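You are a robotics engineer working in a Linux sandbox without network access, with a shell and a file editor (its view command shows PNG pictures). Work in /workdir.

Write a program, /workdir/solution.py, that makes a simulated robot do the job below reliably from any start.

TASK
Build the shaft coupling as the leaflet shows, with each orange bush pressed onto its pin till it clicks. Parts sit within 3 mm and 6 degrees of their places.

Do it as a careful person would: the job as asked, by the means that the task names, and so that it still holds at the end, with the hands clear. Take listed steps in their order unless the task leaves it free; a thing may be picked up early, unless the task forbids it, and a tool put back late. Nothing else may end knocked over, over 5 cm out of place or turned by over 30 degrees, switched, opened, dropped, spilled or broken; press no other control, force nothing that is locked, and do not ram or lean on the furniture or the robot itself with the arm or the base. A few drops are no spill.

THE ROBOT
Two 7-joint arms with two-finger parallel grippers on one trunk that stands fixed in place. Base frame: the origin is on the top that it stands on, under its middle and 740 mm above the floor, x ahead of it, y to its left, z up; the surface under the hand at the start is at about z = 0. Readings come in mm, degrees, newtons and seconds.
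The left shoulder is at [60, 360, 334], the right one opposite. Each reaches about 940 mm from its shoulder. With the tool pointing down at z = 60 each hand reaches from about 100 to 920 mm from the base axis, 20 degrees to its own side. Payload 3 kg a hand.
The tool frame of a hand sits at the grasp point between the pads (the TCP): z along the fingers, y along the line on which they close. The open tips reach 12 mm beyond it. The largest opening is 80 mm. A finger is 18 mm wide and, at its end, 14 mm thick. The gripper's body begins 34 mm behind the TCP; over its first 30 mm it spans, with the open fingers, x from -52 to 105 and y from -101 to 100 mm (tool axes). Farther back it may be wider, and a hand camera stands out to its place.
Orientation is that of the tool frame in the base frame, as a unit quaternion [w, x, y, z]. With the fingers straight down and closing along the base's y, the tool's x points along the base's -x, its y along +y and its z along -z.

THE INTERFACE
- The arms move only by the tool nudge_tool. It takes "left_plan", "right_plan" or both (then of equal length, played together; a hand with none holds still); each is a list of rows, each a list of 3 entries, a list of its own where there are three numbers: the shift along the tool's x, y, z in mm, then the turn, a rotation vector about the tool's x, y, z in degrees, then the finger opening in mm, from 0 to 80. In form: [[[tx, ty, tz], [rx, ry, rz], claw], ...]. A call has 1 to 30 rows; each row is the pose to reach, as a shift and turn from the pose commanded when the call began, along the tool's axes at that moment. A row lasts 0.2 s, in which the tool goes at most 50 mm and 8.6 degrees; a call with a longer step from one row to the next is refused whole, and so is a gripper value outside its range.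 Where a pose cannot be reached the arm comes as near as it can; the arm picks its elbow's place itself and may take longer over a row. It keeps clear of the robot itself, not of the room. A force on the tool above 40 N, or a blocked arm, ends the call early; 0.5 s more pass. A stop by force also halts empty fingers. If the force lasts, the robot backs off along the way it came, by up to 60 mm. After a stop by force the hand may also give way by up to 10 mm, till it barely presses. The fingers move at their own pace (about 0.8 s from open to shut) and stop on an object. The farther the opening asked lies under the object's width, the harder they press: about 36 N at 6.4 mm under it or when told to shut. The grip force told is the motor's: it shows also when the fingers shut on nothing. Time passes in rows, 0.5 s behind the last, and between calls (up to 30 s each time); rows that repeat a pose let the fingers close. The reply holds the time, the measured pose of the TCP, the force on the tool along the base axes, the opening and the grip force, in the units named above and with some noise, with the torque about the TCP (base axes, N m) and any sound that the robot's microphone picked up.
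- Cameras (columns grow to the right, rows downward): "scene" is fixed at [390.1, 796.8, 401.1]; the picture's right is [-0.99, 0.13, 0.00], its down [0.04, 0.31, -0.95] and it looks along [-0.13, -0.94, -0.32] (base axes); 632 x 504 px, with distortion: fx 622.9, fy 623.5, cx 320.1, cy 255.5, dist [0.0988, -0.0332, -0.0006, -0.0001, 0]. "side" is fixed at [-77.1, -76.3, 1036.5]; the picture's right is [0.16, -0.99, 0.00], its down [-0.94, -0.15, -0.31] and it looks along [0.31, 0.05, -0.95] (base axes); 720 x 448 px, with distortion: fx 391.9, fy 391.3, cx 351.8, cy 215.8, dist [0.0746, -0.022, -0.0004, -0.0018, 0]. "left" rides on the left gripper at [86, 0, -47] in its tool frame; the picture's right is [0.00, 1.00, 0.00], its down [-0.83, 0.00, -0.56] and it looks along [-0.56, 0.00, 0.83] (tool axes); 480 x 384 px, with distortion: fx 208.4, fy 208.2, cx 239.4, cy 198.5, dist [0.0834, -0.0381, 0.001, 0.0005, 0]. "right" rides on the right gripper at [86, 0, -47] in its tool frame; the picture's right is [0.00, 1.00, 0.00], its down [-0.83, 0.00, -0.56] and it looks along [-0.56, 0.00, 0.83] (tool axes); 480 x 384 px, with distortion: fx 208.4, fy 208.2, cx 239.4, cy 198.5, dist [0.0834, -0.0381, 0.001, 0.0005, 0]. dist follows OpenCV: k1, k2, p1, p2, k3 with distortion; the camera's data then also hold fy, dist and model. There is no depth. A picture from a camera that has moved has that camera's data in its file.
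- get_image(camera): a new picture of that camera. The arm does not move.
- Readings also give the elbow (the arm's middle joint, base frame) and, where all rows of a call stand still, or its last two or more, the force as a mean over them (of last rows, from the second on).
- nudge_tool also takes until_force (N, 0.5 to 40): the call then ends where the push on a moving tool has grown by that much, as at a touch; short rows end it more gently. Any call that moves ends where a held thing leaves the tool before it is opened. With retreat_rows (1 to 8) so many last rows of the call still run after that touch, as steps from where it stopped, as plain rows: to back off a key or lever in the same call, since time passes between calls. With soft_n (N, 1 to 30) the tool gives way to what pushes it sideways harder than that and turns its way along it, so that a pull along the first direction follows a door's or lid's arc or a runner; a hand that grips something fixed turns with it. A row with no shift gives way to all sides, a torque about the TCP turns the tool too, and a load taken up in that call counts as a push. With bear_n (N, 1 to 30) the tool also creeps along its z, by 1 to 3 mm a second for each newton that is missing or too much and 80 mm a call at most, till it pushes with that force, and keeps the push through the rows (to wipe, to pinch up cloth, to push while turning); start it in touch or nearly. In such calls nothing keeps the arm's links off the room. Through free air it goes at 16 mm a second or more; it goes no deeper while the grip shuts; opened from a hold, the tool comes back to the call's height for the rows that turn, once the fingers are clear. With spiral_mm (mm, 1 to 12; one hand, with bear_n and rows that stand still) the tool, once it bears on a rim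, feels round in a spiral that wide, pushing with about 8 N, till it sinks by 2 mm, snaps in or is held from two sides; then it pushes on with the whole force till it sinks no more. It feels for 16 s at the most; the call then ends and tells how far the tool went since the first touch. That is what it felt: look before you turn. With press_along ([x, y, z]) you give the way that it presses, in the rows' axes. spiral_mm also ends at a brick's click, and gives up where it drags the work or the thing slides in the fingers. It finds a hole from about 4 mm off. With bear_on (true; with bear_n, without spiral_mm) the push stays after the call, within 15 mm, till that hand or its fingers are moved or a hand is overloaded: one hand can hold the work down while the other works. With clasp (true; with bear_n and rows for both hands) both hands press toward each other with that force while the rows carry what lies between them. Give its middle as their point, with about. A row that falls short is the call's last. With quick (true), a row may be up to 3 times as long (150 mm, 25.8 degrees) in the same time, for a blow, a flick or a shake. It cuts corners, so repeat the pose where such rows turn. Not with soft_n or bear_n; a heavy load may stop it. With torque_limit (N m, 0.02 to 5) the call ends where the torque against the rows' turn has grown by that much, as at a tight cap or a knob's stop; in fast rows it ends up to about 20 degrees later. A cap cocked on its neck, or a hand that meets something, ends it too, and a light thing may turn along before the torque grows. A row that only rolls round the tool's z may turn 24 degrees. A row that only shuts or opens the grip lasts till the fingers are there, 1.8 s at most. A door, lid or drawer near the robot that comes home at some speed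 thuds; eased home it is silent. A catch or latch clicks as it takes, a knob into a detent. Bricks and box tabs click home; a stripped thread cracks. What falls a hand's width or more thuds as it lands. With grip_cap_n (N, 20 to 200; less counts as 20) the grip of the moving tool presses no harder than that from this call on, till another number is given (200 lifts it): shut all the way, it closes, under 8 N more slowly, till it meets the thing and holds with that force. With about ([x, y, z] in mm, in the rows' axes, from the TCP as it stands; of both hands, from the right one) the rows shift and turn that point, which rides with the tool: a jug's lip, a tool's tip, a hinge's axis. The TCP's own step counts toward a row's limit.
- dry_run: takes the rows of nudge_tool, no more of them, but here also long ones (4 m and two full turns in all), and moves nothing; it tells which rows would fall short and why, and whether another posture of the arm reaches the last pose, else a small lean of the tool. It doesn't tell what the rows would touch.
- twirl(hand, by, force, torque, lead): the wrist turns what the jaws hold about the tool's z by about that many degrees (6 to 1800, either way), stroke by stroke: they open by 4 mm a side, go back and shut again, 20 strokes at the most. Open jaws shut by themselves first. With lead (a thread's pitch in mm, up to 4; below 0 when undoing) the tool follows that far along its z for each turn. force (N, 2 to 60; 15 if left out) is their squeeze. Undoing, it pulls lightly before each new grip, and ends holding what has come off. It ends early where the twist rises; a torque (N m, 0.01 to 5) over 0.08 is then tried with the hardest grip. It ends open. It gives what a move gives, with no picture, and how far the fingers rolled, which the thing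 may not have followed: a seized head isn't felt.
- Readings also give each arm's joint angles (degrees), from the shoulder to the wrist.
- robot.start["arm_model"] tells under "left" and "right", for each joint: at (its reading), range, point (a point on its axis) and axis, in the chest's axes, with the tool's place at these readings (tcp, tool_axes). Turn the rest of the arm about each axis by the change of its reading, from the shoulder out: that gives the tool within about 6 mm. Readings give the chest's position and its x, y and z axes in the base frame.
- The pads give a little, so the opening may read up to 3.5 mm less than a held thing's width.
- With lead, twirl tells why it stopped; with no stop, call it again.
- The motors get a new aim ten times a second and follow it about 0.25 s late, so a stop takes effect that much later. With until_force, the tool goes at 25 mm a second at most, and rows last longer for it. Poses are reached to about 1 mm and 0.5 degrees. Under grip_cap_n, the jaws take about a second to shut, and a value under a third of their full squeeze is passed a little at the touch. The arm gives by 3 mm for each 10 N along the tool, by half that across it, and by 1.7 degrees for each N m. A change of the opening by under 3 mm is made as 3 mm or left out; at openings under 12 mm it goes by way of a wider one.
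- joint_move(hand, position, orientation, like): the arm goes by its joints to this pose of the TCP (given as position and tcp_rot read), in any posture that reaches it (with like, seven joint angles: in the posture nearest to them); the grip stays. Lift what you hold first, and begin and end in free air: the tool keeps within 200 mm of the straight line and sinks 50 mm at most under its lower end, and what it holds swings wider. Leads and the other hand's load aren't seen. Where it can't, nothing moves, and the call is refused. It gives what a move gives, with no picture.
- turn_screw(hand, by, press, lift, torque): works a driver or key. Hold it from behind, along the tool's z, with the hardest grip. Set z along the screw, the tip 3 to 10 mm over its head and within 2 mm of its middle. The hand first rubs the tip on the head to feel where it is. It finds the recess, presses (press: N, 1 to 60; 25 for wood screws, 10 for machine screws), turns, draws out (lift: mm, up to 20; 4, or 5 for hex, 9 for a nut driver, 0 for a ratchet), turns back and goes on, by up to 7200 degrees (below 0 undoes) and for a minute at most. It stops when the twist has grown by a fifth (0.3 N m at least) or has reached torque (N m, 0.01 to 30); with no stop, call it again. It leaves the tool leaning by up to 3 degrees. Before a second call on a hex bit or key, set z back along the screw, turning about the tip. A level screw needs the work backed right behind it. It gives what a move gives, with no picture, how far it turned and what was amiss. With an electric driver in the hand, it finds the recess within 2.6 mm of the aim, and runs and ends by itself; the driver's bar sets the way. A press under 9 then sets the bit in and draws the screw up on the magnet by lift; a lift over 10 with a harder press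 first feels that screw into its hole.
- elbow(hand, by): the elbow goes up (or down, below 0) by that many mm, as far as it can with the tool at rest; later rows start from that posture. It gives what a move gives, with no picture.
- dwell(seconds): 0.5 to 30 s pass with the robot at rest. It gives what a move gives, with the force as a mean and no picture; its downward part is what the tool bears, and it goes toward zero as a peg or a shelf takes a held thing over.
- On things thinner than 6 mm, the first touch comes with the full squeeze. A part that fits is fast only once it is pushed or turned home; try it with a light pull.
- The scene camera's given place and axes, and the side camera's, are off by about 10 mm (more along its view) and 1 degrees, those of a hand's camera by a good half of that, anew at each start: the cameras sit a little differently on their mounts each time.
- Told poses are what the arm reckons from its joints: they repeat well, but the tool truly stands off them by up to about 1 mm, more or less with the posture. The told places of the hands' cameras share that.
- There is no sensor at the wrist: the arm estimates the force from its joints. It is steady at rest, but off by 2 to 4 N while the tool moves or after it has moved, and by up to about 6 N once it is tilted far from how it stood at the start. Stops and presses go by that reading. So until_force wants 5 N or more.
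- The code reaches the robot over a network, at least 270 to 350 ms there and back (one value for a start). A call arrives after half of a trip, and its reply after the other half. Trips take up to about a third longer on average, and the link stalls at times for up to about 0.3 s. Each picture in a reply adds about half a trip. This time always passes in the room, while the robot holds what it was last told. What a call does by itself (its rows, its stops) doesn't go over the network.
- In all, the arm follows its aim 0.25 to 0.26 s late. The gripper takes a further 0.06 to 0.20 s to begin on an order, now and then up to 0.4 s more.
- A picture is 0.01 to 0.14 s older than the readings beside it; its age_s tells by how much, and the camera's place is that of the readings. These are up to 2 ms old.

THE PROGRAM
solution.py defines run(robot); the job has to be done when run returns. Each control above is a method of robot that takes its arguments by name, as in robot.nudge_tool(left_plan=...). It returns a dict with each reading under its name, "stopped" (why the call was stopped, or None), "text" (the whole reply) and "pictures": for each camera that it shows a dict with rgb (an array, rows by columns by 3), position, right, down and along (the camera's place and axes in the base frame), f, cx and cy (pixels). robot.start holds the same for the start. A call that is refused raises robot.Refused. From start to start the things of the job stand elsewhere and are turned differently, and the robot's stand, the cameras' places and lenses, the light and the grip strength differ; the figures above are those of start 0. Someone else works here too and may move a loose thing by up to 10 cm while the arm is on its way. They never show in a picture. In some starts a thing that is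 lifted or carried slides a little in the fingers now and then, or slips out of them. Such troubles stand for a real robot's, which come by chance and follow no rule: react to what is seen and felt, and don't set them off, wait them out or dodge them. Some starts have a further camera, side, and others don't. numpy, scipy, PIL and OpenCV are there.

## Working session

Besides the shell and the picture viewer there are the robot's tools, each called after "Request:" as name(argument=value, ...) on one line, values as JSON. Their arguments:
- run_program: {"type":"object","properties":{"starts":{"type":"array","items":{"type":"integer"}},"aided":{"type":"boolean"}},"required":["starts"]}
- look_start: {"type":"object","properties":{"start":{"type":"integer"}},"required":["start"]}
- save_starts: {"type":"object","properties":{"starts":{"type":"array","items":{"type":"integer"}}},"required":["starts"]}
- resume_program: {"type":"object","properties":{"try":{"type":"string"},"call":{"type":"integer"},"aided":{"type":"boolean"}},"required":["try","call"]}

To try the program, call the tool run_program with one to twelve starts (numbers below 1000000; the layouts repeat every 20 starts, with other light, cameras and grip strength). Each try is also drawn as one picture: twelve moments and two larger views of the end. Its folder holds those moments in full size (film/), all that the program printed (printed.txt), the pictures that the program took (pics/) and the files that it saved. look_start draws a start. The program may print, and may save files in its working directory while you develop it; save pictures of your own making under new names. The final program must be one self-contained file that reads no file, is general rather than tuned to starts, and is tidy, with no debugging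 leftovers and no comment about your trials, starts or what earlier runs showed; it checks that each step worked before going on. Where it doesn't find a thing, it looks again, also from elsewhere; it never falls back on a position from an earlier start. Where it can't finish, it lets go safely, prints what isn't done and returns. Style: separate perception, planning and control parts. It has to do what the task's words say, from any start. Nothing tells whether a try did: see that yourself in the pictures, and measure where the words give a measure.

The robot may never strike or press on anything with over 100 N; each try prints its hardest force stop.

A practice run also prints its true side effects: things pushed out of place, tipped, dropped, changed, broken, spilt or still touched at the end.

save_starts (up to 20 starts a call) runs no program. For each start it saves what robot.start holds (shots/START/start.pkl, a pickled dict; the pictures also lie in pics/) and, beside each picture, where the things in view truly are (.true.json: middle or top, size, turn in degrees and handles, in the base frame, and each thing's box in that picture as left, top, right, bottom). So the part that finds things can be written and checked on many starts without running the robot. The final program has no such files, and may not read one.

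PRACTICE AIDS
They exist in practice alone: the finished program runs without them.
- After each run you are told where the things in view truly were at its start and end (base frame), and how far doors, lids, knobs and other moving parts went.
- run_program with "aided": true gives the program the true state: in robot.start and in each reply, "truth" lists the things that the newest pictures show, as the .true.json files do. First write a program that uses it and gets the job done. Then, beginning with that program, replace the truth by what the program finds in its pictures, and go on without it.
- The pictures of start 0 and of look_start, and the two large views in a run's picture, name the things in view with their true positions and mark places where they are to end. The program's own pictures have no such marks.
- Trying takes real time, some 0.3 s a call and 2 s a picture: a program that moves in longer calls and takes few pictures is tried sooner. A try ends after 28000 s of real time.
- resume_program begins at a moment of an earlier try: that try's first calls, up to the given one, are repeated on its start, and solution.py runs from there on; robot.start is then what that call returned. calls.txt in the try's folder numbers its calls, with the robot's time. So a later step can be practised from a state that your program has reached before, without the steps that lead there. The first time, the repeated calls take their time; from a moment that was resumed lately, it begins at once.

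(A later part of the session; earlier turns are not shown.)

```bash
cd /workdir && cat src/22_find.py src/23_scene.py
```

```text
# The part of the bench that is searched, as a grid of points 2 mm apart.
CELL = 2.0
BENCH = np.stack(np.meshgrid(np.arange(-40, 720, CELL), np.arange(-620, 620, CELL), [0.0], indexing="ij"), -1)[:, :, 0]


def top_down(view, channel, height):
    """A channel of a view as it falls on the bench grid at a height, and where the view sees that."""
    pixels = view.project(BENCH + height * UP).astype(np.float32)
    coarse = BENCH[::3, ::3] + height * UP
    seen = view.in_frame(pixels[::3, ::3])
    seen[seen] = ~shadowed(view.in_the_way, view.eye, coarse[seen], 6)
    seen = cv2.erode(seen.astype(np.uint8), np.ones((3, 3))).repeat(3, 0).repeat(3, 1)[:len(BENCH), :BENCH.shape[1]]
    return cv2.remap(channel, pixels, None, cv2.INTER_LINEAR), seen > 0


def match_half(kind, view, solids):
    """The coupling half that matches one view best, by its bright face with six holes, and its score."""
    shape = SHAPES[kind]
    face, seen = top_down(view, view.evidence["steel"], shape.sections[0][2])
    face = np.where(seen, face, 0.5).astype(np.float32)
    grid = np.stack(np.mgrid[-30:31, -30:31], -1) * CELL
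    radius = np.linalg.norm(grid, axis=-1)
    around = (radius > shape.radius + 3) & (radius < shape.radius + 9)
    yaws, scores = np.arange(6) * HOLE_PITCH / 6, []
    for yaw in yaws:
        holes = HOLE_CIRCLE * heading(yaw + np.arange(6) * HOLE_PITCH)[:, :2]
        to_hole = np.linalg.norm(grid[:, :, None] - holes, axis=-1).min(-1) - shape.holes
        metal, hole = (to_hole > 1.5) & (radius > 24) & (radius < shape.radius - 2), to_hole < -1
        scores.append(cv2.filter2D(face, -1, metal / metal.sum() - 0.65 * hole / hole.sum() - 0.35 * around / around.sum()))
    best = np.max(scores, 0)
    peaks = np.argwhere((best == cv2.dilate(best, np.ones((21, 21)))) & (best > 0.45))
    found = []
    for i, j in peaks:
        part = standing(kind, BENCH[i, j], yaws[np.argmax([score[i, j] for score in scores])])
        if view.sees(part.holes(), solids).sum() >= 4:
            part = fit_part(part, [view], solids, LEVEL, (6, 4, 3, 2))
            found.append((likeness(part, [view], solids), part))
    return max(((score * min(1, weight / 0.7), part) for (score, weight), part in found),
               key=lambda entry: entry[0], default=(0.0, None))


def mean_map(views, material, height):
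    """A material's evidence on the bench grid, averaged over the views; NaN where none sees."""
    total = count = 0.0
    for view in views:
        value, seen = top_down(view, view.evidence[material], height)
        total, count = total + value * seen, count + seen
    return np.where(count > 0, total / np.maximum(count, 1), np.nan)


def patches(mask, width):
    """The grid points of each connected patch of a mask that is at least so wide (mm)."""
    kernel = np.ones((int(width / CELL) | 1,) * 2)
    count, labels = cv2.connectedComponents(cv2.morphologyEx(mask.astype(np.uint8), cv2.MORPH_OPEN, kernel))
    return [BENCH[labels == label] for label in range(1, count)]


def box_around(points, height):
    centre, size, angle = cv2.minAreaRect(points[:, :2].astype(np.float32))
    return Box(centre, np.array(size) + CELL, (0, height), np.radians(angle))


def covered(solids, height, margin):
    """The cells of the bench grid that lie within the solids, at a height."""
    return clearance(solids, (BENCH + height * UP)[:, :, None]) < margin


def find_leaflet(views, solids):
    """The leaflet's easel as a wedge, from the long straight edge where it hides the mat."""
    width, depth, height = LEAFLET_SIZE
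    mat = mean_map(views, "mat", 1)
    hidden = cv2.morphologyEx(((mat < 0.3) & ~covered(solids, 5, 10)).astype(np.uint8), cv2.MORPH_OPEN, np.ones((21, 21))) > 0
    before = np.roll(cv2.blur(np.nan_to_num(mat), (1, 9)), 6, 0) > 0.6
    front = BENCH[hidden & ~np.roll(hidden, 1, 0) & before]
    best = front[:0]
    for bearing in np.radians(np.arange(-40, 40.1, 0.5)):
        ahead = front @ heading(bearing)
        counts, bins = np.histogram(ahead, np.arange(0, 1000, 2.0))
        line = front[np.abs(ahead - bins[np.convolve(counts, [1, 1, 1], "same").argmax()] - 1) < 3]
        best = line if len(line) > len(best) else best
    if len(best) * CELL < 0.4 * width:
        return None
    back = unit([1, -np.polyfit(best[:, 1], best[:, 0], 1)[0], 0])
    side = np.cross(UP, back)
    across = best @ side
    across = across[np.abs(across - np.median(across)) < 0.7 * width]
    half = width / 2 + abs(width - np.ptp(across)) / 2
    foot = back * ((best @ back).mean() - 3) + side * (across.min() + across.max()) / 2
    return Convex([(foot, depth * UP - height * back), (foot + depth * back, back), (height * UP, UP), (foot, -UP),
                   (foot + half * side, side), (foot - half * side, -side)],
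                  foot + depth / 2 * back + height / 2 * UP, np.linalg.norm([half, depth / 2, height / 2]))


def top_height(points, views):
    """The height at which the views agree best on the pattern of a pale thing's top."""
    heights, spreads = np.arange(8, 61, 2.0), []
    for height in heights:
        at = points + height * UP
        values = np.array([np.where(v.sees(at), v.sample(v.evidence["steel"], v.project(at)), np.nan) for v in views])
        values = values[:, np.isfinite(values).sum(0) > 1]
        spreads.append(np.nanvar(values, 0).mean() if values.size else 0.0)
    return heights[::-1][np.argmin(spreads[::-1])]


def find_furniture(views, flange, solids):
    """Boxes around what is fixed to the bench: the pale blocks, their tabs and the fixture's plate."""
    mat = mean_map(views, "mat", 4)
    near = np.linalg.norm(BENCH - flange.place, axis=-1)
    pale = (mean_map(views, "steel", 4) > 0.7) & (mat < 0.08) & ~covered(solids + flange.solids(), 4, 25)
    pale = ndimage.binary_fill_holes(pale)
    inside = cv2.dilate((mat > 0.5).astype(np.uint8), np.ones((5, 5))) > 0
    inside = ndimage.binary_fill_holes(inside)
    bodies = [p for p in patches(pale & inside, 34) if len(p) * CELL ** 2 < 200 ** 2]
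    boxes = [box_around(points, top_height(points[::3], views) + 2) for points in bodies]
    boxes += [box_around(points, TAB_HEIGHT) for points in patches(pale & inside & ~covered(boxes, 4, 1), 9)
              if clearance(boxes, points) < 6]
    for points in patches((mat < 0.45) & (near < 110) & ~covered(boxes + solids, 4, 2), 40):
        if np.linalg.norm(points - flange.place, axis=1).min() < 40:
            plate = box_around(points, PLATE_HEIGHT)
            corners = [plate.centre * [1, 1, 0] + plate.rot @ ((plate.half - BOLT_INSET) * [i, j, 0]) for i in (-1, 1) for j in (-1, 1)]
            boxes += [plate] + [Cylinder(c, c + BOLT_HEIGHT * UP, 8) for c in corners]
    return boxes


def blobs(view, kind, solids):
    """The pixels of each patch on the mat that could be a part of a kind and no known solid accounts for."""
    shape = SHAPES[kind]
    mask = cv2.morphologyEx((view.evidence[shape.material] > 0.5).astype(np.uint8), cv2.MORPH_OPEN, np.ones((2, 2)))
    pixels = np.argwhere(mask)[:, ::-1]
    known = pixels[shadowed(view.in_the_way + solids, view.eye, view.on_plane(pixels, 0), 2.5)]
    mask[known[:, 1], known[:, 0]] = 0
    _, labels, stats, _ = cv2.connectedComponentsWithStats(mask)
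    found = []
    for label in np.flatnonzero(stats[1:, cv2.CC_STAT_AREA] > 20) + 1:
        blob = (labels == label).astype(np.uint8)
        pixels = np.argwhere(blob)[:, ::-1].astype(float)
        scale = (view.on_plane(pixels.mean(0), shape.height / 2) - view.eye) @ view.axes[:, 2] / view.focal[0]
        length = np.ptp(pixels, axis=0).max() * scale
        around = np.argwhere(cv2.dilate(blob, np.ones((15, 15))) > cv2.dilate(blob, np.ones((9, 9))))[:, ::-1]
        around = around[~shadowed(view.in_the_way + solids, view.eye, view.on_plane(around, 0), 2.5)]
        if (len(pixels) * scale ** 2 > shape.radius ** 2 and length < 3 * max(shape.height, shape.radius)
                and len(around) and view.evidence["mat"][around[:, 1], around[:, 0]].mean() > 0.6):
            found.append(pixels)
    return found


def guesses(kind, view, pixels, floor):
    """Poses at rest on a floor in which a part would give a blob: standing first, then lying."""
    shape = SHAPES[kind]
    _, low, high = shape.sections[-1] if kind == "bar" else (0, 0, shape.height)
    centre = view.on_plane(pixels.mean(0), floor + (low + high) / 2)
    yield standing(kind, [*centre[:2], floor])
    if kind == "ring":
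        return
    points = view.on_plane(pixels, floor + shape.radius)[:, :2]
    longest = np.linalg.eigh(np.cov(points.T))[1][:, 1]
    for turn in {"pin": (0, 180), "bush": (0, 45, 90, 135), "bar": range(0, 360, 30)}[kind]:
        bearing = np.arctan2(longest[1], longest[0]) + np.radians(turn)
        back = (low + high - shape.height) / 2 * heading(bearing)
        yield lying(kind, np.array([*points.mean(0), floor]) - back, bearing)


def mat_around(part, views, solids):
    """The share of the bench around a part that shows as mat, in the view where it is greatest."""
    ring = part.middle * [1, 1, 0] + (part.shape.height / 2 + 25) * heading(np.arange(24) * np.pi / 12)
    shares = [0.0]
    for view in views:
        seen = view.sees(ring, solids + part.solids())
        if seen.sum() > 5:
            shares.append(view.sample(view.evidence["mat"], view.project(ring[seen])).mean())
    return max(shares)


def best_guess(kind, view, pixels, views, solids):
    """The pose that explains a blob best in all views, with its score."""
    best = (0.0, None)
    for part in guesses(kind, view, pixels, 0.0):
        if likeness(part, [view], solids)[0] > 0.15:
            part = fit_part(fit_part(part, [view], solids, reaches=(5, 3)), views, solids, RESTING)
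            score, weight = likeness(part, views, solids)
            score *= min(1.0, weight / 0.8) * min(1.0, mat_around(part, views, solids) / 0.85)
            if score > best[0] and clearance(solids, part.middle[None]) > 2:
                best = (score, part)
            if best[0] > 0.85:
                break
    return best


def find_parts(kind, views, solids, least=0.55):
    """The parts of a kind that the views show outside the known solids, the surest first."""
    if kind == "upper half":
        matches = [match_half(kind, view, solids)[1] for view in views]
        fitted = [fit_part(part, views, solids, RESTING) for part in matches if part is not None]
        scored = [(likeness(part, views, solids)[0], part) for part in fitted]
    else:
        scored, sure = [], []
        for view in views:
            for pixels in blobs(view, kind, solids + solids_of(sure)):
                score, part = best_guess(kind, view, pixels, views, solids + solids_of(sure))
                scored.append((score, part))
                if score > 0.8:
                    sure.append(part)
    found = []
    for score, part in sorted((entry for entry in scored if entry[0] > least), key=lambda entry: -entry[0]):
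        if all(np.linalg.norm(part.middle - other.middle) > 1.5 * part.shape.radius for other in found):
            found.append(part)
    return found

class Scene:
    """What is known of the bench: its furniture, the loose parts and the coupling so far."""

    SEARCH_ORDER = ("upper half", "ring", "bush", "bar", "pin")

    def __init__(self, robot_solids):
        self.robot_solids = robot_solids
        self.leaflet, self.furniture = None, []
        self.built, self.loose = [], []

    @property
    def flange(self):
        return self.built[0]

    def fitted(self, kind):
        return [part for part in self.built if part.kind == kind]

    def things(self, *without):
        """The solids of all that stands on the bench, but for the given parts."""
        parts = [part for part in self.built + self.loose if part not in without]
        return [self.leaflet] * bool(self.leaflet) + self.furniture + solids_of(parts)

    def solids(self, *without):
        """All that can hide a part or be in the hand's way, but for the given parts."""
        return self.robot_solids + self.things(*without)

    def ceiling(self):
        return max([PARTS_HEIGHT] + [part.heights[1] for part in self.built + self.loose])

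    def room(self):
        """What a travelling arm keeps clear of."""
        return [Convex([(self.ceiling() * UP, UP)]), WALL, self.leaflet or LEAFLET_ZONE]

    def to_do(self):
        """How many parts of each kind are still to be fitted, in the order of the leaflet."""
        return {kind: count - len(self.fitted(kind)) for kind, count in STEPS.items() if len(self.fitted(kind)) < count}

    def near(self, place, radius):
        """The loose parts within a radius of a place, the nearest first."""
        distances = {part: np.hypot(*(part.middle - place)[:2]) for part in self.loose}
        return sorted((part for part in self.loose if distances[part] < radius), key=distances.get)

    def missing(self):
        """The kinds of which fewer parts are known than the coupling takes."""
        return [kind for kind, count in STEPS.items() if sum(p.kind == kind for p in self.built + self.loose) < count]

    def furnish(self, views):
        """Finds the leaflet and the fixed things; tells whether the leaflet was seen."""
        self.leaflet = find_leaflet(views, self.robot_solids + self.flange.solids())
        self.furniture = []
        self.loose = find_parts("upper half", views, self.solids())[:1]
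        self.furniture = find_furniture(views, self.flange, self.solids(self.flange))
        return self.leaflet is not None

    def gone(self, part, views):
        """Whether the views show that a loose part is no longer where it was."""
        others = self.solids(part)
        score, weight = likeness(part, views, others)
        if weight < 0.6 or score > 0.6:
            return False
        found = fit_part(part, views, others)
        return likeness(found, views, others)[0] < 0.5 or np.linalg.norm(found.middle - part.middle) > 5

    def differs(self, view):
        """Whether a part has left, or come to, the bench near the hand."""
        return (any(self.gone(part, [view]) for part in self.near(view.place, 150))
                or any(np.hypot(*(part.middle - view.place)[:2]) < 150
                       for kind in self.to_do() for part in find_parts(kind, [view], self.solids(), 0.75)))

    def update(self, views):
        """Forgets the loose parts that have gone and takes in those that are new."""
        self.loose = [part for part in self.loose if not self.gone(part, views)]
        for kind in self.SEARCH_ORDER:
            if kind in self.to_do():
                self.loose += find_parts(kind, views, self.solids(), 0.55 if kind in self.missing() else 0.75)

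    def refine(self, view):
        """Corrects the places of the loose parts under the hand from a close view."""
        for part in self.near(view.place, 110):
            others = self.solids(part)
            found = fit_part(part, [view], others)
            score, weight = likeness(found, [view], others)
            if score > 0.7 and weight > 0.7:
                part.place, part.rot = found.place, found.rot

    def measure_coupling(self, views):
        """Fits the coupling as built so far to close views, in the reckoning of the arm that took them."""
        level = [part.moved(-self.flange.place[2] * UP) for part in self.built]
        self.built = fit_group(level, views, self.solids(*self.built), (3, 3, 0.5, 1e-6, 1e-6, 0.05))

    def seats(self, kind):
        """The poses in which the next part of a kind would be home."""
        flange, height = self.flange, SEATS[kind][0]
        if kind == "pin":
            centres = flange.holes()
        elif kind == "bush":
            centres = [pin.place for pin in self.fitted("pin")]
        else:
            centres = [(self.fitted("upper half") or [flange])[0].place]
        taken = [part.place for part in self.fitted(kind)]
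        return [standing(kind, [x, y, flange.place[2] + height], yaw_about_z(flange.rot))
                for x, y, _ in centres if all(np.hypot(x - p[0], y - p[1]) > 10 for p in taken)]

    def measure_seat(self, seat, views):
        """A seat as close views show it: on the coupling, and there on the part that guides the next one."""
        self.measure_coupling(views)
        guides = self.fitted({"bush": "pin", "bar": "upper half"}.get(seat.kind))
        if guides:
            guide = min(guides, key=lambda part: np.linalg.norm(part.place - seat.place))
            guide.place = fit_part(guide, views, self.solids(guide), (1, 1, 1e-4, 1e-6, 1e-6, 0.03), (2, 2)).place
        return min(self.seats(seat.kind), key=lambda other: np.linalg.norm(other.place - seat.place))

    def free_places(self, kind, near):
        """Spots of open mat where a part can be put down, the best first."""
        grid = BENCH[120:260:10, 170:450:10].reshape(-1, 1, 3)
        gap = clearance(self.solids(), grid + 6 * UP, horizon=120.0) - SHAPES[kind].radius
        cost = np.linalg.norm(grid[:, 0] - near, axis=1) - 5 * gap + 1e3 * (gap < 35)
        return list(grid[np.argsort(cost)[:60:10], 0])
```

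```bash
cd /workdir && cat src/30_kin.py src/32_body.py src/33_motion.py
```

```text
# =============================================================================
# Planning
# =============================================================================

class Kinematics:
    """Forward and closed-form inverse kinematics of one arm."""

    ELBOW = np.array([82.5, 0.0, 316.0])
    FOREARM = np.array([-82.5, 0.0, 384.0])
    TOOL = np.array([-88.0, 0.0, 207.0])

    def __init__(self, start, hand):
        model = start["arm_model"][hand]
        self.shoulder = np.array(model["point"][0]) + np.array(start["chest position"]).round()
        mirror = np.sign(model["axis"][0][2])
        self.signs = np.array([mirror, 1, mirror, 1, mirror, 1, mirror])
        self.low, self.high = np.sort(np.radians(model["range"]) * self.signs[:, None], 1).T

    def from_reading(self, degrees):
        return np.radians(degrees) * self.signs

    def to_reading(self, q):
        return [float(a) for a in np.degrees(q * self.signs)]

    def frames(self, q):
        """(rotations, origins) of links 1 to 6 and of the tool, for postures (n, 7)."""
        rot, place, out = np.eye(3), np.tile(self.shoulder, (len(q), 1)), []
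        for joint in range(7):
            step = {3: self.ELBOW, 4: self.FOREARM, 6: self.TOOL}.get(joint)
            if step is not None:
                place = place + rot @ step
            rot = rot @ axis_turn(q[:, joint], 1 if joint % 2 else 2)
            out.append((rot, place))
        return out

    def margin(self, q):
        """How far the joint nearest to its end is from it."""
        return np.minimum(q - self.low, self.high - q).min(-1)

    def solve(self, place, rot, q7):
        """The four postures (n, 4, 7) for each pose and last joint angle; NaN where none."""
        rot6 = rot @ axis_turn(-q7, 2)
        reach = place - rot6 @ self.TOOL - self.shoulder
        upper, fore = np.linalg.norm(self.ELBOW), np.linalg.norm(self.FOREARM)
        kink = np.arctan2(self.ELBOW[0], self.ELBOW[2]) - np.arctan2(self.FOREARM[0], self.FOREARM[2])
        out = np.full((len(q7), 4, 7), np.nan)
        with np.errstate(invalid="ignore", divide="ignore"):
            q4 = kink + np.arccos(((reach ** 2).sum(-1) - upper ** 2 - fore ** 2) / (2 * upper * fore))
            in4 = axis_turn(-q4, 1) @ self.ELBOW + self.FOREARM
            in6 = np.einsum("nji,nj->ni", rot6, reach)
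            first = np.arcsin(-in6[:, 1] / in4[:, 0])
            for k, q5 in enumerate((first, wrap(np.pi - first))):
                q6 = np.arctan2(in4[:, 0] * np.cos(q5), in4[:, 2]) - np.arctan2(in6[:, 0], in6[:, 2])
                q6 = wrap(q6 - np.pi / 2) + np.pi / 2
                rot3 = rot6 @ axis_turn(-q6, 1) @ axis_turn(-q5, 2) @ axis_turn(-q4, 1)
                for m, s in enumerate((1, -1)):
                    q1 = np.arctan2(s * rot3[:, 1, 2], s * rot3[:, 0, 2])
                    q2 = s * np.arccos(np.clip(rot3[:, 2, 2], -1, 1))
                    q3 = np.arctan2(s * rot3[:, 2, 1], -s * rot3[:, 2, 0])
                    out[:, 2 * k + m] = np.stack([q1, q2, q3, q4, q5, q6, q7], -1)
        return out


def sphere_chain(a, b, radius, count):
    return [[*p, radius] for p in np.linspace(a, b, count)]


# Spheres (x, y, z, radius) that wrap each link, in the frames of Kinematics.frames.
LINK_SPHERES = {
    1: sphere_chain([0, -72, 0], [0, 72, 0], 58, 3) + sphere_chain([0, 0, 75], [0, 0, 235], 58, 4),
    2: sphere_chain([82, -52, 316], [82, 52, 316], 57, 3) + [[40, 0, 275, 55]],
    3: sphere_chain([-82, 0, 60], [-82, 0, 170], 57, 3) + [[-40, 0, 30, 55]],
    4: sphere_chain([0, -78, 0], [0, 78, 0], 50, 3) + sphere_chain([0, -75, -65], [0, -55, -165], 35, 3)
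    + sphere_chain([0, 75, -65], [0, 55, -165], 35, 3),
    5: sphere_chain([-88, 0, -30], [-88, 0, 20], 50, 2) + [[-45, 0, 0, 50]],
    6: [[0, 0, -140, 48]] + [[x, y, -122, 30] for x in (-42, 42) for y in (-42, 42)]
    + sphere_chain([0, -78, -84], [0, 78, -84], 33, 5) + sphere_chain([0, -84, -54], [0, 84, -54], 26, 6)
    + [[90, 0, -55, 22], [55, 0, -70, 12], [-40, 0, -70, 24]]
    + [[0, y, z, 15] for y in (-48, 0, 48) for z in (-22, 0)],
}


class ArmShape:
    """One arm as a set of spheres."""

    def __init__(self, kinematics):
        self.kinematics = kinematics
        self.local = {link: np.array(s, float) for link, s in LINK_SPHERES.items()}
        self.radii = np.concatenate([s[:, 3] for s in self.local.values()])
        self.links = np.concatenate([[link] * len(s) for link, s in self.local.items()])

    def centres(self, frames):
        return np.concatenate([frames[link][1][:, None] + s[:, :3] @ frames[link][0].transpose(0, 2, 1)
                               for link, s in self.local.items()], 1)


def sphere_gap(a, radii_a, b, radii_b):
    """Least gap between two sets of spheres, for each posture."""
    squares = (a ** 2).sum(-1)[:, :, None] + (b ** 2).sum(-1)[:, None] - 2 * a @ b.transpose(0, 2, 1)
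    return (np.sqrt(np.maximum(squares, 0)) - radii_a[:, None] - radii_b).min((1, 2))


class MotionPlanner:
    """Chooses postures and joint paths that keep clear of the robot and the room."""

    JOINT_MARGIN = np.radians(4)
    ROBOT_GAP, ROOM_GAP = 12.0, 14.0
    JOINT_WEIGHTS = np.array([1.0, 1.0, 0.8, 0.8, 0.6, 0.6, 0.25])
    # The left arm at rest: off to its side, with the shoulder's bulges turned away from the work.
    PARKED = np.radians([-30, -76, 57, 146, 55, 95, -47])

    def __init__(self, start):
        self.arms = {hand: Kinematics(start, hand) for hand in HANDS}
        self.shapes = {hand: ArmShape(self.arms[hand]) for hand in HANDS}
        self.bases = {hand: arm_base(self.arms[hand].shoulder) for hand in HANDS}
        self.fixed = MAST + self.bases["left"] + self.bases["right"]
        self.parked = {hand: self.PARKED * np.resize([SIDE[hand], 1], 7) for hand in HANDS}
        self.posture = {}
        self.random = np.random.default_rng(1)

    def tool(self, hand, q):
        rot, place = self.arms[hand].frames(q[None])[-1]
        return place[0], rot[0]

    def gaps(self, hand, q, room, load, partner, with_hand=True):
        """Gap to the robot and to the room for postures (n, 7); load: held spheres; partner: the other arm's posture."""
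        shape, other = self.shapes[hand], OTHER[hand]
        frames = self.arms[hand].frames(q)
        centres, radii, links = shape.centres(frames), shape.radii, shape.links
        if load is not None:
            held = frames[6][1][:, None] + load[:, :3] @ frames[6][0].transpose(0, 2, 1)
            centres = np.concatenate([centres, held], 1)
            radii, links = np.r_[radii, load[:, 3]], np.r_[links, [6] * len(load)]
        outer, upper = links >= 4, links == 1
        far = (links >= 3) & (with_hand | (links < 6))
        robot = np.minimum(clearance(MAST, centres[:, far | (links < 3)], radii[far | (links < 3)]),
                           clearance(self.bases["left"] + self.bases["right"], centres[:, far], radii[far]))
        robot = np.minimum(robot, sphere_gap(centres[:, outer], radii[outer], centres[:, upper], radii[upper]))
        theirs = self.shapes[other].centres(self.arms[other].frames(partner[None]))
        robot = np.minimum(robot, sphere_gap(centres, radii, theirs, self.shapes[other].radii) - 10)
        moving = (links >= 2) & (with_hand | (links < 6))
        return robot, clearance(room, centres[:, moving], radii[moving])

    def postures(self, hand, places, rots):
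        """All postures, sampled over the last joint, that hold the tool in the poses, each with its pose's index."""
        arm = self.arms[hand]
        q7 = np.arange(arm.low[6], arm.high[6], np.radians(1.5))
        index = np.arange(len(places)).repeat(len(q7))
        q = arm.solve(places[index], rots[index], np.tile(q7, len(places))).reshape(-1, 7)
        inside = arm.margin(q) > self.JOINT_MARGIN
        return q[inside], index.repeat(4)[inside]

    def follow(self, hand, q, place, rot):
        """For each posture, the nearest one that holds the tool in its nearby pose (NaN if none)."""
        arm = self.arms[hand]
        shifts = np.radians([0, -3, 3, -8, 8, -16, 16])
        q7 = (q[:, 6:] + shifts).ravel()
        options = arm.solve(place.repeat(len(shifts), 0), rot.repeat(len(shifts), 0), q7).reshape(len(q), -1, 7)
        change = np.abs(options - q[:, None]).max(-1)
        change[~(arm.margin(options) > self.JOINT_MARGIN)] = np.inf
        best = change.argmin(1)
        out = options[np.arange(len(q)), best]
        out[change.min(1) > np.radians(35)] = np.nan
        return out

    def strain(self, hand, q):
        """How awkward postures are: near joint ends, twisted, or stretched out."""
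        near_end = np.maximum(np.radians(20) - self.arms[hand].margin(q), 0)
        stretched = np.maximum(np.radians(50) - q[:, 3], 0)
        return 5 * near_end + 0.5 * np.abs(q[:, 2]) + 0.7 * np.abs(q[:, 4]) + 3 * stretched

    def travel(self, a, b):
        return np.linalg.norm((a - b) * self.JOINT_WEIGHTS, axis=-1)

    def is_free(self, hand, a, b, room, load, max_tilt):
        """Whether the straight joint move from a to b is clear and stays near its chord."""
        share = np.linspace(0, 1, int(np.abs(a - b).max() / np.radians(2.5)) + 4)[:, None]
        q = a + share * (b - a)
        rot, place = self.arms[hand].frames(q)[-1]
        tilt = np.arccos(np.clip(-rot[:, 2, 2], -1, 1))
        if (np.linalg.norm(place - place[0] - share * (place[-1] - place[0]), axis=1).max() > 130
                or place[:, 2].min() < min(place[0, 2], place[-1, 2]) - 30
                or tilt.max() > max(tilt[0], tilt[-1]) + max_tilt):
            return False
        robot, free = self.gaps(hand, q, room, load, self.posture[OTHER[hand]])
        return (robot.min() >= min(self.ROBOT_GAP, robot[0] - 1, robot[-1] - 1)
                and free.min() >= min(self.ROOM_GAP, free[0] - 1, free[-1] - 1))

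    def waypoints(self, hand, a, b, room, load):
        """Clear postures with the tool high up and near upright, spread between a and b."""
        arm, count = self.arms[hand], 1500
        q = a + self.random.uniform(-0.1, 1.1, (count, 1)) * (b - a) + self.random.normal(0, 0.3, (count, 7))
        rot, place = arm.frames(q)[-1]
        place[:, 2] = self.random.uniform(190, 380, count)
        upright = tool_pose(np.arctan2(-rot[:, 0, 1], rot[:, 1, 1]))
        options = arm.solve(place, upright, q[:, 6])
        change = np.nan_to_num(self.travel(options, q[:, None]), nan=np.inf)
        q = options[np.arange(count), change.argmin(1)]
        q = q[arm.margin(q) > self.JOINT_MARGIN][:250]
        if len(q) == 0:
            return q
        robot, free = self.gaps(hand, q, room, load, self.posture[OTHER[hand]])
        return q[(robot > self.ROBOT_GAP + 8) & (free > self.ROOM_GAP + 8)]

    def path(self, hand, goal, room, load=None, max_tilt=np.radians(25)):
        """Postures to pass through on the way to the goal, or None: a lazy roadmap search."""
        start = self.posture[hand]
        if self.is_free(hand, start, goal, room, load, max_tilt):
            return [goal]
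        nodes = np.vstack([start, goal, self.waypoints(hand, start, goal, room, load)])
        length = self.travel(nodes[:, None], nodes[None])
        cost = length + 0.3 * length ** 2 + 0.5
        cost[0, 1] = cost[1, 0] = np.inf
        checked = set()
        for _ in range(300):
            _, before = dijkstra(cost, indices=0, return_predecessors=True)
            if before[1] < 0:
                return None
            route = [1]
            while route[0] != 0:
                route.insert(0, before[route[0]])
            for i, j in zip(route, route[1:]):
                if (i, j) not in checked:
                    if not self.is_free(hand, nodes[i], nodes[j], room, load, max_tilt):
                        cost[i, j] = cost[j, i] = np.inf
                        break
                    checked.add((i, j))
            else:
                return list(nodes[route[1:]])
        return None
```

```bash
cd /workdir && cat src/34_grasp.py src/40_arm.py
```

```text
def finger_points(opening):
    """Points on the surface of both fingers, in the tool frame."""
    points = [[x, y, 12] for x in np.linspace(-9, 9, 5) for y in np.linspace(0, 14, 4)]
    for z, thick, half in ((6, 14.6, 9.2), (0, 15.3, 9.4), (-7, 16, 9.5), (-15, 21, 10), (-24, 26, 11), (-33, 31, 11.5)):
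        points += [[x, y, z] for x in (-half, half) for y in np.linspace(0, thick, 4)]
        points += [[x, y, z] for x in (-half / 2, 0, half / 2) for y in (0, thick)]
    points = np.array(points) + [0, opening / 2, 0]
    return np.vstack([points, points * [1, -1, 1]])


# Spheres that follow the gripper's body closely: palm, camera with its rod, rear box and wrist.
BODY_SPHERES = np.array(
    [[x, y, -45, 12] for x in (-11, 0, 11) for y in np.linspace(-90, 90, 15)]
    + sphere_chain([0, -70, -72], [0, 70, -72], 32, 7) + sphere_chain([90, -8, -52], [90, 8, -52], 18, 2)
    + sphere_chain([35, 0, -76], [70, 0, -62], 8, 4)
    + [[-40, y, z, 14] for y in (-33, -11, 11, 33) for z in (-48, -66)]
    + [[0, 0, -140, 48]] + [[x, y, -122, 30] for x in (-38, 38) for y in (-38, 38)], float)

CAMERA_PLACE, CAMERA_ALONG = np.array([86.0, 0.0, -47.0]), unit([-0.56, 0.0, 0.83])

# How far above a part's foot the fingers end when they hold it.
FINGER_FLOOR = {"ring": 2.5, "pin": 25.0, "bush": 4.5, "upper half": 26.0, "bar": 77.5}
LYING_BAR_FLOOR = 50.0


@dataclass
class Reach:
    """A tool pose for the sake of a part, reached in a straight line from a hover pose above it."""

    part: Part
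    place: np.ndarray
    rot: np.ndarray
    opening: float
    cost: float
    slanted: bool = False
    top: float = 0.0
    hand: str = ""
    posture: np.ndarray = field(default=None, repr=False)

    @property
    def way_up(self):
        """The way back, per mm of height: straight up or, if slanted, along the fingers."""
        return self.rot[:, 2] / self.rot[2, 2] if self.slanted else UP

    @property
    def hover(self):
        return self.place + (self.top - self.place[2]) * self.way_up

    @property
    def held(self):
        return self.part.in_frame_of(self.place, self.rot)

    def onto(self, part):
        """The same reach for the part as it has been measured since."""
        turn = axis_turn(yaw_about_z(part.rot @ self.part.rot.T), 2)
        return replace(self, part=part, place=part.middle + turn @ (self.place - self.part.middle), rot=turn @ self.rot)


def grip_floor(part):
    return LYING_BAR_FLOOR if part.kind == "bar" and not part.upright else FINGER_FLOOR[part.kind]


def grip_width(part):
    return next(2 * radius for radius, _, top in part.shape.sections if top > grip_floor(part))


def grip_place(part, rot):
    """Where the TCP stands to hold a part with the tool so turned."""
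    corners = np.array([[x, 0, z] for x in (-9, 9) for z in (12, -7)]) @ rot.T
    place = part.along(grip_floor(part) - (corners @ part.axis).min())
    return place + UP * max(0.0, part.heights[0] + 2.5 - place[2] - corners[:, 2].min())


def between_pads(held):
    """A part in the tool frame as the shutting fingers leave it: in the middle, its axis along the pads."""
    axis = unit(held.axis * [1, 0, 1])
    turned = held.moved(turn=rotvec_matrix(np.cross(held.axis, axis)), pivot=held.along(-held.place @ held.axis))
    return turned.moved(-turned.place * [0, 1, 0])


def load_spheres(held):
    """Spheres that wrap a held part, in the tool frame."""
    spheres = []
    for radius, low, high in held.shape.sections:
        if radius < 16:
            spheres += sphere_chain(held.along(low + radius / 2), held.along(high), radius + 1, int((high - low) / radius) + 2)
        else:
            size = max((high - low) / 2, 7)
            ring = (radius - size + 2) * heading(np.arange(12) * np.pi / 6) + (low + high) / 2 * UP
            spheres += [[*point, size + 1] for point in held.to_base(ring)]
    return np.array(spheres)


def pick_options(part):
    """The ways to take a part. One that lies is taken so that a tilt of the hand stands it up."""
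    if part.upright:
        turns = [(part.moved(), frame_along(part.axis) @ tool_pose(yaw, np.radians(pitch)), abs(pitch) / 15, slanted)
                 for yaw in np.radians(np.arange(0, 360, 15)) for pitch in (0, -10, 10, -20, 20, -30, -38)
                 for slanted in (False, True)[:1 + (abs(pitch) > 10)]]
    else:
        ends = [part.moved()] + [part.moved(turn=rotvec_matrix(np.pi * UP))] * (part.kind == "bush")
        turns = [(end, tool_pose(np.arctan2(-end.axis[1], -end.axis[0]), np.radians(pitch)), (24 - pitch) / 15, False)
                 for end in ends for pitch in (24, 18, 10, 0, -10)]
        turns += [(end, rot @ axis_turn(np.pi, 2), cost + 6, False) for end, rot, cost, _ in turns]
    return [Reach(end, grip_place(end, rot), rot, grip_width(end) + spare, cost + 0.2 * slanted + (14 - spare) / 40, slanted)
            for end, rot, cost, slanted in turns for spare in (14, 7)]


def upright_pitch(held):
    """The tool's pitch at which the held part stands upright."""
    return np.arctan2(-held.axis[0], -held.axis[2])


def seat_reach(held, seat, yaw, opening):
    """The reach, at about a yaw, that puts the held part into a seat with any holes in line."""
    rot = tool_pose(yaw, upright_pitch(held))
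    if held.shape.holes:
        rot = axis_turn(wrap(yaw_about_z(seat.rot) - yaw_about_z(rot @ held.rot), HOLE_PITCH), 2) @ rot
    return Reach(seat, seat.place - rot @ held.place, rot, opening, 0.0)


def seat_options(held, seats, opening):
    """The ways to bring a held part into one of the seats."""
    turns = np.radians(np.arange(0, 360, 60 if held.shape.holes else 15))
    return [seat_reach(held, seat, yaw_about_z(seat.rot) + turn, opening) for seat in seats for turn in turns]


def rest_options(held, spots, opening):
    """The ways to put a held part on the mat: upright, else so near it that it settles, else lying."""
    upright = upright_pitch(held)
    leans = [(0.0, 0.0)]
    if abs(upright) > np.radians(40):
        leans += [(np.radians(28), 0.5)] * (held.kind == "bush") + [(np.pi / 2 - held.shape.rise, 8.0)]
    options = []
    for index, spot in enumerate(spots):
        for lean, cost in leans:
            for yaw in np.radians(np.arange(0, 360, 30)):
                rot = tool_pose(yaw, upright - np.sign(upright) * lean)
                part = held.seen_from(np.zeros(3), rot)
                place = spot - part.middle * [1, 1, 0] - part.heights[0] * UP
                options.append(Reach(part.moved(place), place, rot, opening, cost + 0.2 * index))
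    return options


def press_options(bush):
    """The ways to set both fingertips on a seated bush, beside its pin."""
    return [Reach(bush, bush.along(bush.shape.height + 12), tool_pose(yaw), 10.5, 0.0)
            for yaw in np.radians(np.arange(0, 360, 15))]


def view_options(point, bearing, solids):
    """Poses from which the hand's camera looks down on a point from a little to one side."""
    options = []
    for lean, height in ((80, 270), (150, 260), (10, 300), (240, 290)):
        eye = point * [1, 1, 0] + lean * heading(bearing) + height * UP
        blocked = shadowed(solids, eye, point[None] * [1, 1, 0] + 10 * UP, 10)[0]
        for yaw in np.radians(np.arange(0, 360, 30)):
            rot = tool_pose(yaw, np.radians(-25))
            place = eye - rot @ CAMERA_PLACE
            hidden = shadowed(finger_solids(place, rot, 20), eye, point[None] * [1, 1, 0], 12)[0]
            aside = unit(point - eye) @ rot @ CAMERA_ALONG < np.cos(np.radians(35))
            options.append(Reach(None, place, rot, 20.0, abs(lean - 80) / 100 + 3 * blocked + 4 * (hidden or aside), top=place[2]))
    return options


class GraspPlanner:
    """Picks the best of a list of reaches: clear for the hand, and easy for the arm."""

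    LEAST_GAP, AMPLE_GAP, BATCH = 1.5, 8.0, 48

    def __init__(self, motion, scene):
        self.motion, self.scene = motion, scene

    def crowding(self, solids, points, radii):
        """Least gap of each set of points, and by how much all solids together come too near."""
        gaps = np.array([clearance([solid], points, radii, self.AMPLE_GAP) for solid in solids])
        return gaps.min(0), (1 - gaps / self.AMPLE_GAP).sum(0)

    def roomy(self, options, load=None, without=(), least=LEAST_GAP):
        """The options in which the hand fits between the things, with their costs and hover heights."""
        solids = self.scene.solids(*without)
        places, rots = np.array([o.place for o in options]), np.array([o.rot for o in options])
        rises = np.array([0, 12, 28, 50, 75])[:, None, None] * np.array([o.way_up for o in options])[:, None, None]

        def swept(local):
            return (places[:, None, None] + (local @ rots.transpose(0, 2, 1))[:, None] + rises).reshape(len(options), -1, 3)

        shapes = {opening: finger_points(opening) for opening in {o.opening for o in options}}
        finger_gap, finger_cost = self.crowding(solids, swept(np.array([shapes[o.opening] for o in options])), 0.0)
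        body_gap, body_cost = self.crowding(solids + [TABLE], swept(BODY_SPHERES[:, :3]), np.tile(BODY_SPHERES[:, 3] + 2, 5))
        kept = {}
        for index in np.flatnonzero(np.minimum(finger_gap, body_gap) > least):
            option = options[index]
            carried = load_spheres(option.held) if load is None else load
            lifted = option.place + carried[:, :3] @ option.rot.T + rises[index, 1:]
            if option.slanted and clearance(solids, lifted, carried[:, 3]).min() < least:
                continue
            spheres = np.vstack([LINK_SPHERES[6], carried])
            hang = (spheres[:, 3] - spheres[:, :3] @ option.rot[2]).max()
            blind = shadowed(solids, option.place + option.rot @ CAMERA_PLACE, option.part.middle[None])[0]
            option = replace(option, cost=option.cost + 1.5 * (finger_cost[index] + body_cost[index]) + 0.6 * blind,
                             top=max(self.scene.ceiling() + self.motion.ROOM_GAP + hang + 4, option.place[2] + 40))
            pose = (option.place.tobytes(), option.rot.tobytes(), option.slanted)
            kept[pose] = min(option, kept.get(pose, option), key=lambda o: o.cost)
        return list(kept.values())

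    def reachable(self, hand, options, load):
        """The options that an arm can reach, each with its best posture at the top and that posture's cost added."""
        motion, partner = self.motion, self.motion.parked[OTHER[hand]]
        hovers, places, rots = (np.array([getattr(o, name) for o in options]) for name in ("hover", "place", "rot"))
        q, index = motion.postures(hand, hovers, rots)
        cost = motion.strain(hand, q) + 0.2 * motion.travel(q, motion.posture[hand])
        order = np.argsort(cost)
        distinct = order[np.unique(np.c_[index, np.round(q / 0.45)][order], axis=0, return_index=True)[1]]
        q, index, cost = q[distinct], index[distinct], cost[distinct]
        if len(q) == 0:
            return []
        robot, free = motion.gaps(hand, q, self.scene.room(), load, partner)
        good = (robot > motion.ROBOT_GAP) & (free > motion.ROOM_GAP)
        lower, things = q, [TABLE, WALL] + self.scene.things()
        for share in (0.33, 0.67, 1.0):
            q, index, cost, robot, lower = (values[good] for values in (q, index, cost, robot, lower))
            if len(q) == 0:
                return []
            lower = motion.follow(hand, lower, (hovers + share * (places - hovers))[index], rots[index])
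            good = np.isfinite(lower[:, 0])
            lower[~good] = q[~good]
            near, free = motion.gaps(hand, lower, things, None, partner, with_hand=False)
            good &= (near > motion.ROBOT_GAP - 4) & (free > motion.ROOM_GAP)
            robot = np.minimum(robot, near)
        cost = cost + np.maximum(45 - robot, 0) / 25 + np.maximum(motion.strain(hand, lower) - motion.strain(hand, q), 0)
        best = {index[k]: k for k in np.flatnonzero(good)[np.argsort(-cost[good])]}
        return [replace(options[i], hand=hand, posture=q[k], cost=options[i].cost + cost[k]) for i, k in best.items()]

    def ranked(self, options, hands, load=None, **room):
        """Yields the options that work for one of the hands, the best first. Plainer ones are examined first."""
        options, found = sorted(options, key=lambda option: option.cost), []
        for start in range(0, len(options), self.BATCH):
            batch, later = options[start:start + self.BATCH], options[start + self.BATCH:]
            batch = batch if batch[0].part is None else self.roomy(batch, load, **room)
            found += [reach for hand in hands if batch for reach in self.reachable(hand, batch, load)]
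            found.sort(key=lambda reach: reach.cost)
            while found and (not later or found[0].cost < later[0].cost + 0.4):
                yield found.pop(0)

# =============================================================================
# Control
# =============================================================================


class Setback(Exception):
    """A step did not work. The job looks again and goes on from what it then finds."""


class Slip(Setback):
    """The part has left the hand."""


class Arm:
    """One arm with its gripper and camera: its readings, the pose it was last told and what it holds."""

    MAX_ROWS, MAX_TURN = 30, np.radians(8)

    def __init__(self, robot, hand, motion):
        self.robot, self.hand, self.motion = robot, hand, motion
        self.held, self.clicked = None, False
        self.read(robot.start)
        self.aim, self.aim_rot, self.opening = self.place, self.rot, self.width
        self.mount = Mount(robot.start["pictures"][hand], self.place, self.rot)

    @property
    def load(self):
        return None if self.held is None else load_spheres(self.held)

    @property
    def carried(self):
        """The held part in the base frame."""
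        return self.held.seen_from(self.place, self.rot)

    def read(self, reply):
        w, x, y, z = reply[self.hand + "_tcp_rot"]
        self.rot = Rotation.from_quat([x, y, z, w]).as_matrix()
        self.place = np.array(reply[self.hand + "_position"], float)
        self.width = reply[self.hand + "_width"]
        self.motion.posture[self.hand] = self.motion.arms[self.hand].from_reading(reply[self.hand + "_joint angles"])
        heard = [line for line in reply.get("text", "").splitlines() if line.startswith("heard")]
        self.clicked |= any("snap" in line or "click" in line for line in heard)

    def follow_up(self, reply, place, rot):
        """Takes in the reply to a move to a pose; tells whether the move ran to its end."""
        self.read(reply)
        stop = reply["stopped"] or ""
        ended = not stop and "out of reach" not in reply["text"]
        if ended:
            self.aim, self.aim_rot = place, rot
        elif "row's line" in stop:
            way = unit(place - self.aim)
            self.aim = self.aim + way * ((self.place - self.aim) @ way)
        else:
            self.aim, self.aim_rot = self.place, self.rot
        if self.held is not None and ("left the tool" in stop or self.width < self.held_width - 3):
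            kind, self.held = self.held.kind, None
            raise Slip(f"a {kind} slipped out of the hand")
        return ended

    def rows(self, place, rot, opening, count):
        shift = (place - self.aim) @ self.aim_rot
        turn = np.degrees(matrix_rotvec(self.aim_rot.T @ rot))
        return [[(share * shift).tolist(), (share * turn).tolist(), float(opening)] for share in np.arange(1, count + 1) / count]

    def move(self, place=None, rot=None, step=25.0, rest=1, **options):
        """Moves in a straight line, by a step (mm) a row; tells whether it went all the way."""
        place, rot = self.aim if place is None else place, self.aim_rot if rot is None else rot
        turn = matrix_rotvec(self.aim_rot.T @ rot)
        count = int(max(np.linalg.norm(place - self.aim) / step, np.linalg.norm(turn) / self.MAX_TURN)) + 1
        if count + rest > self.MAX_ROWS:
            return (self.move((self.aim + place) / 2, self.aim_rot @ rotvec_matrix(turn / 2), step, 0, **options)
                    and self.move(place, rot, step, rest, **options))
        rows = self.rows(place, rot, self.opening, count)
        return self.follow_up(self.robot.nudge_tool(**{self.hand + "_plan": rows + rows[-1:] * rest}, **options), place, rot)

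    def glide(self, place, rot=None, **options):
        """Moves through free air, where any touch or stop is a setback."""
        if not self.move(place, rot, **options):
            raise Setback("the hand did not get where it was sent")
        if np.linalg.norm(self.place - self.aim) > 2.5:
            self.aim, self.aim_rot = self.place, self.rot

    def lower(self, height, force, step=1.5):
        """Goes straight down to a height or till it pushes with a force; tells whether it went all the way."""
        return self.move(np.array([*self.aim[:2], height]), step=step, until_force=force)

    def feel_for_hole(self, radius, force):
        """Bears down lightly and circles till the held part sinks in."""
        rows = self.rows(self.aim, self.aim_rot, self.opening, 3)
        reply = self.robot.nudge_tool(**{self.hand + "_plan": rows}, bear_n=force, spiral_mm=radius,
                                      press_along=(-self.aim_rot[2]).tolist())
        self.follow_up(reply, self.aim, self.aim_rot)
        self.aim = self.place

    def set_fingers(self, opening):
        if opening != self.opening:
            self.opening = opening
            self.move(rest=3)

    def grip(self, held):
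        """Shuts the fingers on a part; tells whether they hold something of its width."""
        self.set_fingers(0.0)
        if not -3.5 < self.width - grip_width(held.seen_from(self.place, self.rot)) < 2:
            return False
        self.held, self.held_width = held, self.width
        return True

    def release(self, opening):
        """Takes the push off the held part and lets go of it."""
        if np.linalg.norm(self.place - self.aim) > 1:
            self.move(self.place, step=2.0)
        self.held = None
        self.set_fingers(opening)

    def can_reach(self, place):
        rows = self.rows(place, self.aim_rot, self.opening, 4)
        return "fall short" not in self.robot.dry_run(**{self.hand + "_plan": rows})["text"]

    def swing(self, posture):
        """Goes to a posture by the joints; tells whether it got there."""
        place, rot = self.motion.tool(self.hand, posture)
        x, y, z, w = Rotation.from_matrix(rot).as_quat().tolist()
        try:
            reply = self.robot.joint_move(hand=self.hand, position=place.tolist(), orientation=[w, x, y, z],
                                          like=self.motion.arms[self.hand].to_reading(posture))
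        except self.robot.Refused:
            return False
        return self.follow_up(reply, place, rot)

    def look(self):
        picture = self.robot.get_image(camera=self.hand)["pictures"][self.hand]
        return View(picture, self.mount, self.place, self.width)


class Rig:
    """Both arms at the bench. One works while the other is parked."""

    def __init__(self, robot):
        self.motion = MotionPlanner(robot.start)
        self.scene = Scene(self.motion.fixed)
        self.planner = GraspPlanner(self.motion, self.scene)
        self.arms = {hand: Arm(robot, hand, self.motion) for hand in HANDS}
        self.arm, self.reach = self.arms["left"], None

    def travel(self, arm, posture):
        """Takes an arm to a posture by a clear path; tells whether it got there."""
        if np.abs(self.motion.posture[arm.hand] - posture).max() < np.radians(0.5):
            return True
        for _ in range(3):
            path = self.motion.path(arm.hand, posture, self.scene.room(), arm.load)
            if path is not None and all(arm.swing(q) for q in path):
                return True
        return False

    def park(self, arm):
        near = np.abs(self.motion.posture[arm.hand] - self.motion.parked[arm.hand]).max() < np.radians(8)
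        return near or self.travel(arm, self.motion.parked[arm.hand])

    def choices(self, options, hands=HANDS, **room):
        """The options that work, the best first. A hand with a load is the only one that may go."""
        return self.planner.ranked(options, hands if self.arm.held is None else [self.arm.hand], self.arm.load, **room)

    def go_over(self, choices):
        """Brings a hand to the hover pose of the first choice that it gets to and returns that, or None."""
        for reach in islice(choices, 10):
            if not self.park(self.arms[OTHER[reach.hand]]):
                continue
            self.arm, self.reach = self.arms[reach.hand], None
            if self.travel(self.arm, reach.posture) and (reach.part is None or self.arm.can_reach(reach.place)):
                self.reach = reach
                return reach
        return None

    def rise(self):
        """Takes the working hand back up the way it came down."""
        arm, reach = self.arm, self.reach
        if reach is not None and arm.aim[2] < reach.top - 2:
            arm.move(arm.aim + (reach.top - arm.aim[2]) * reach.way_up, step=15.0)
            arm.aim = arm.place if np.linalg.norm(arm.place - arm.aim) > 2.5 else arm.aim
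```

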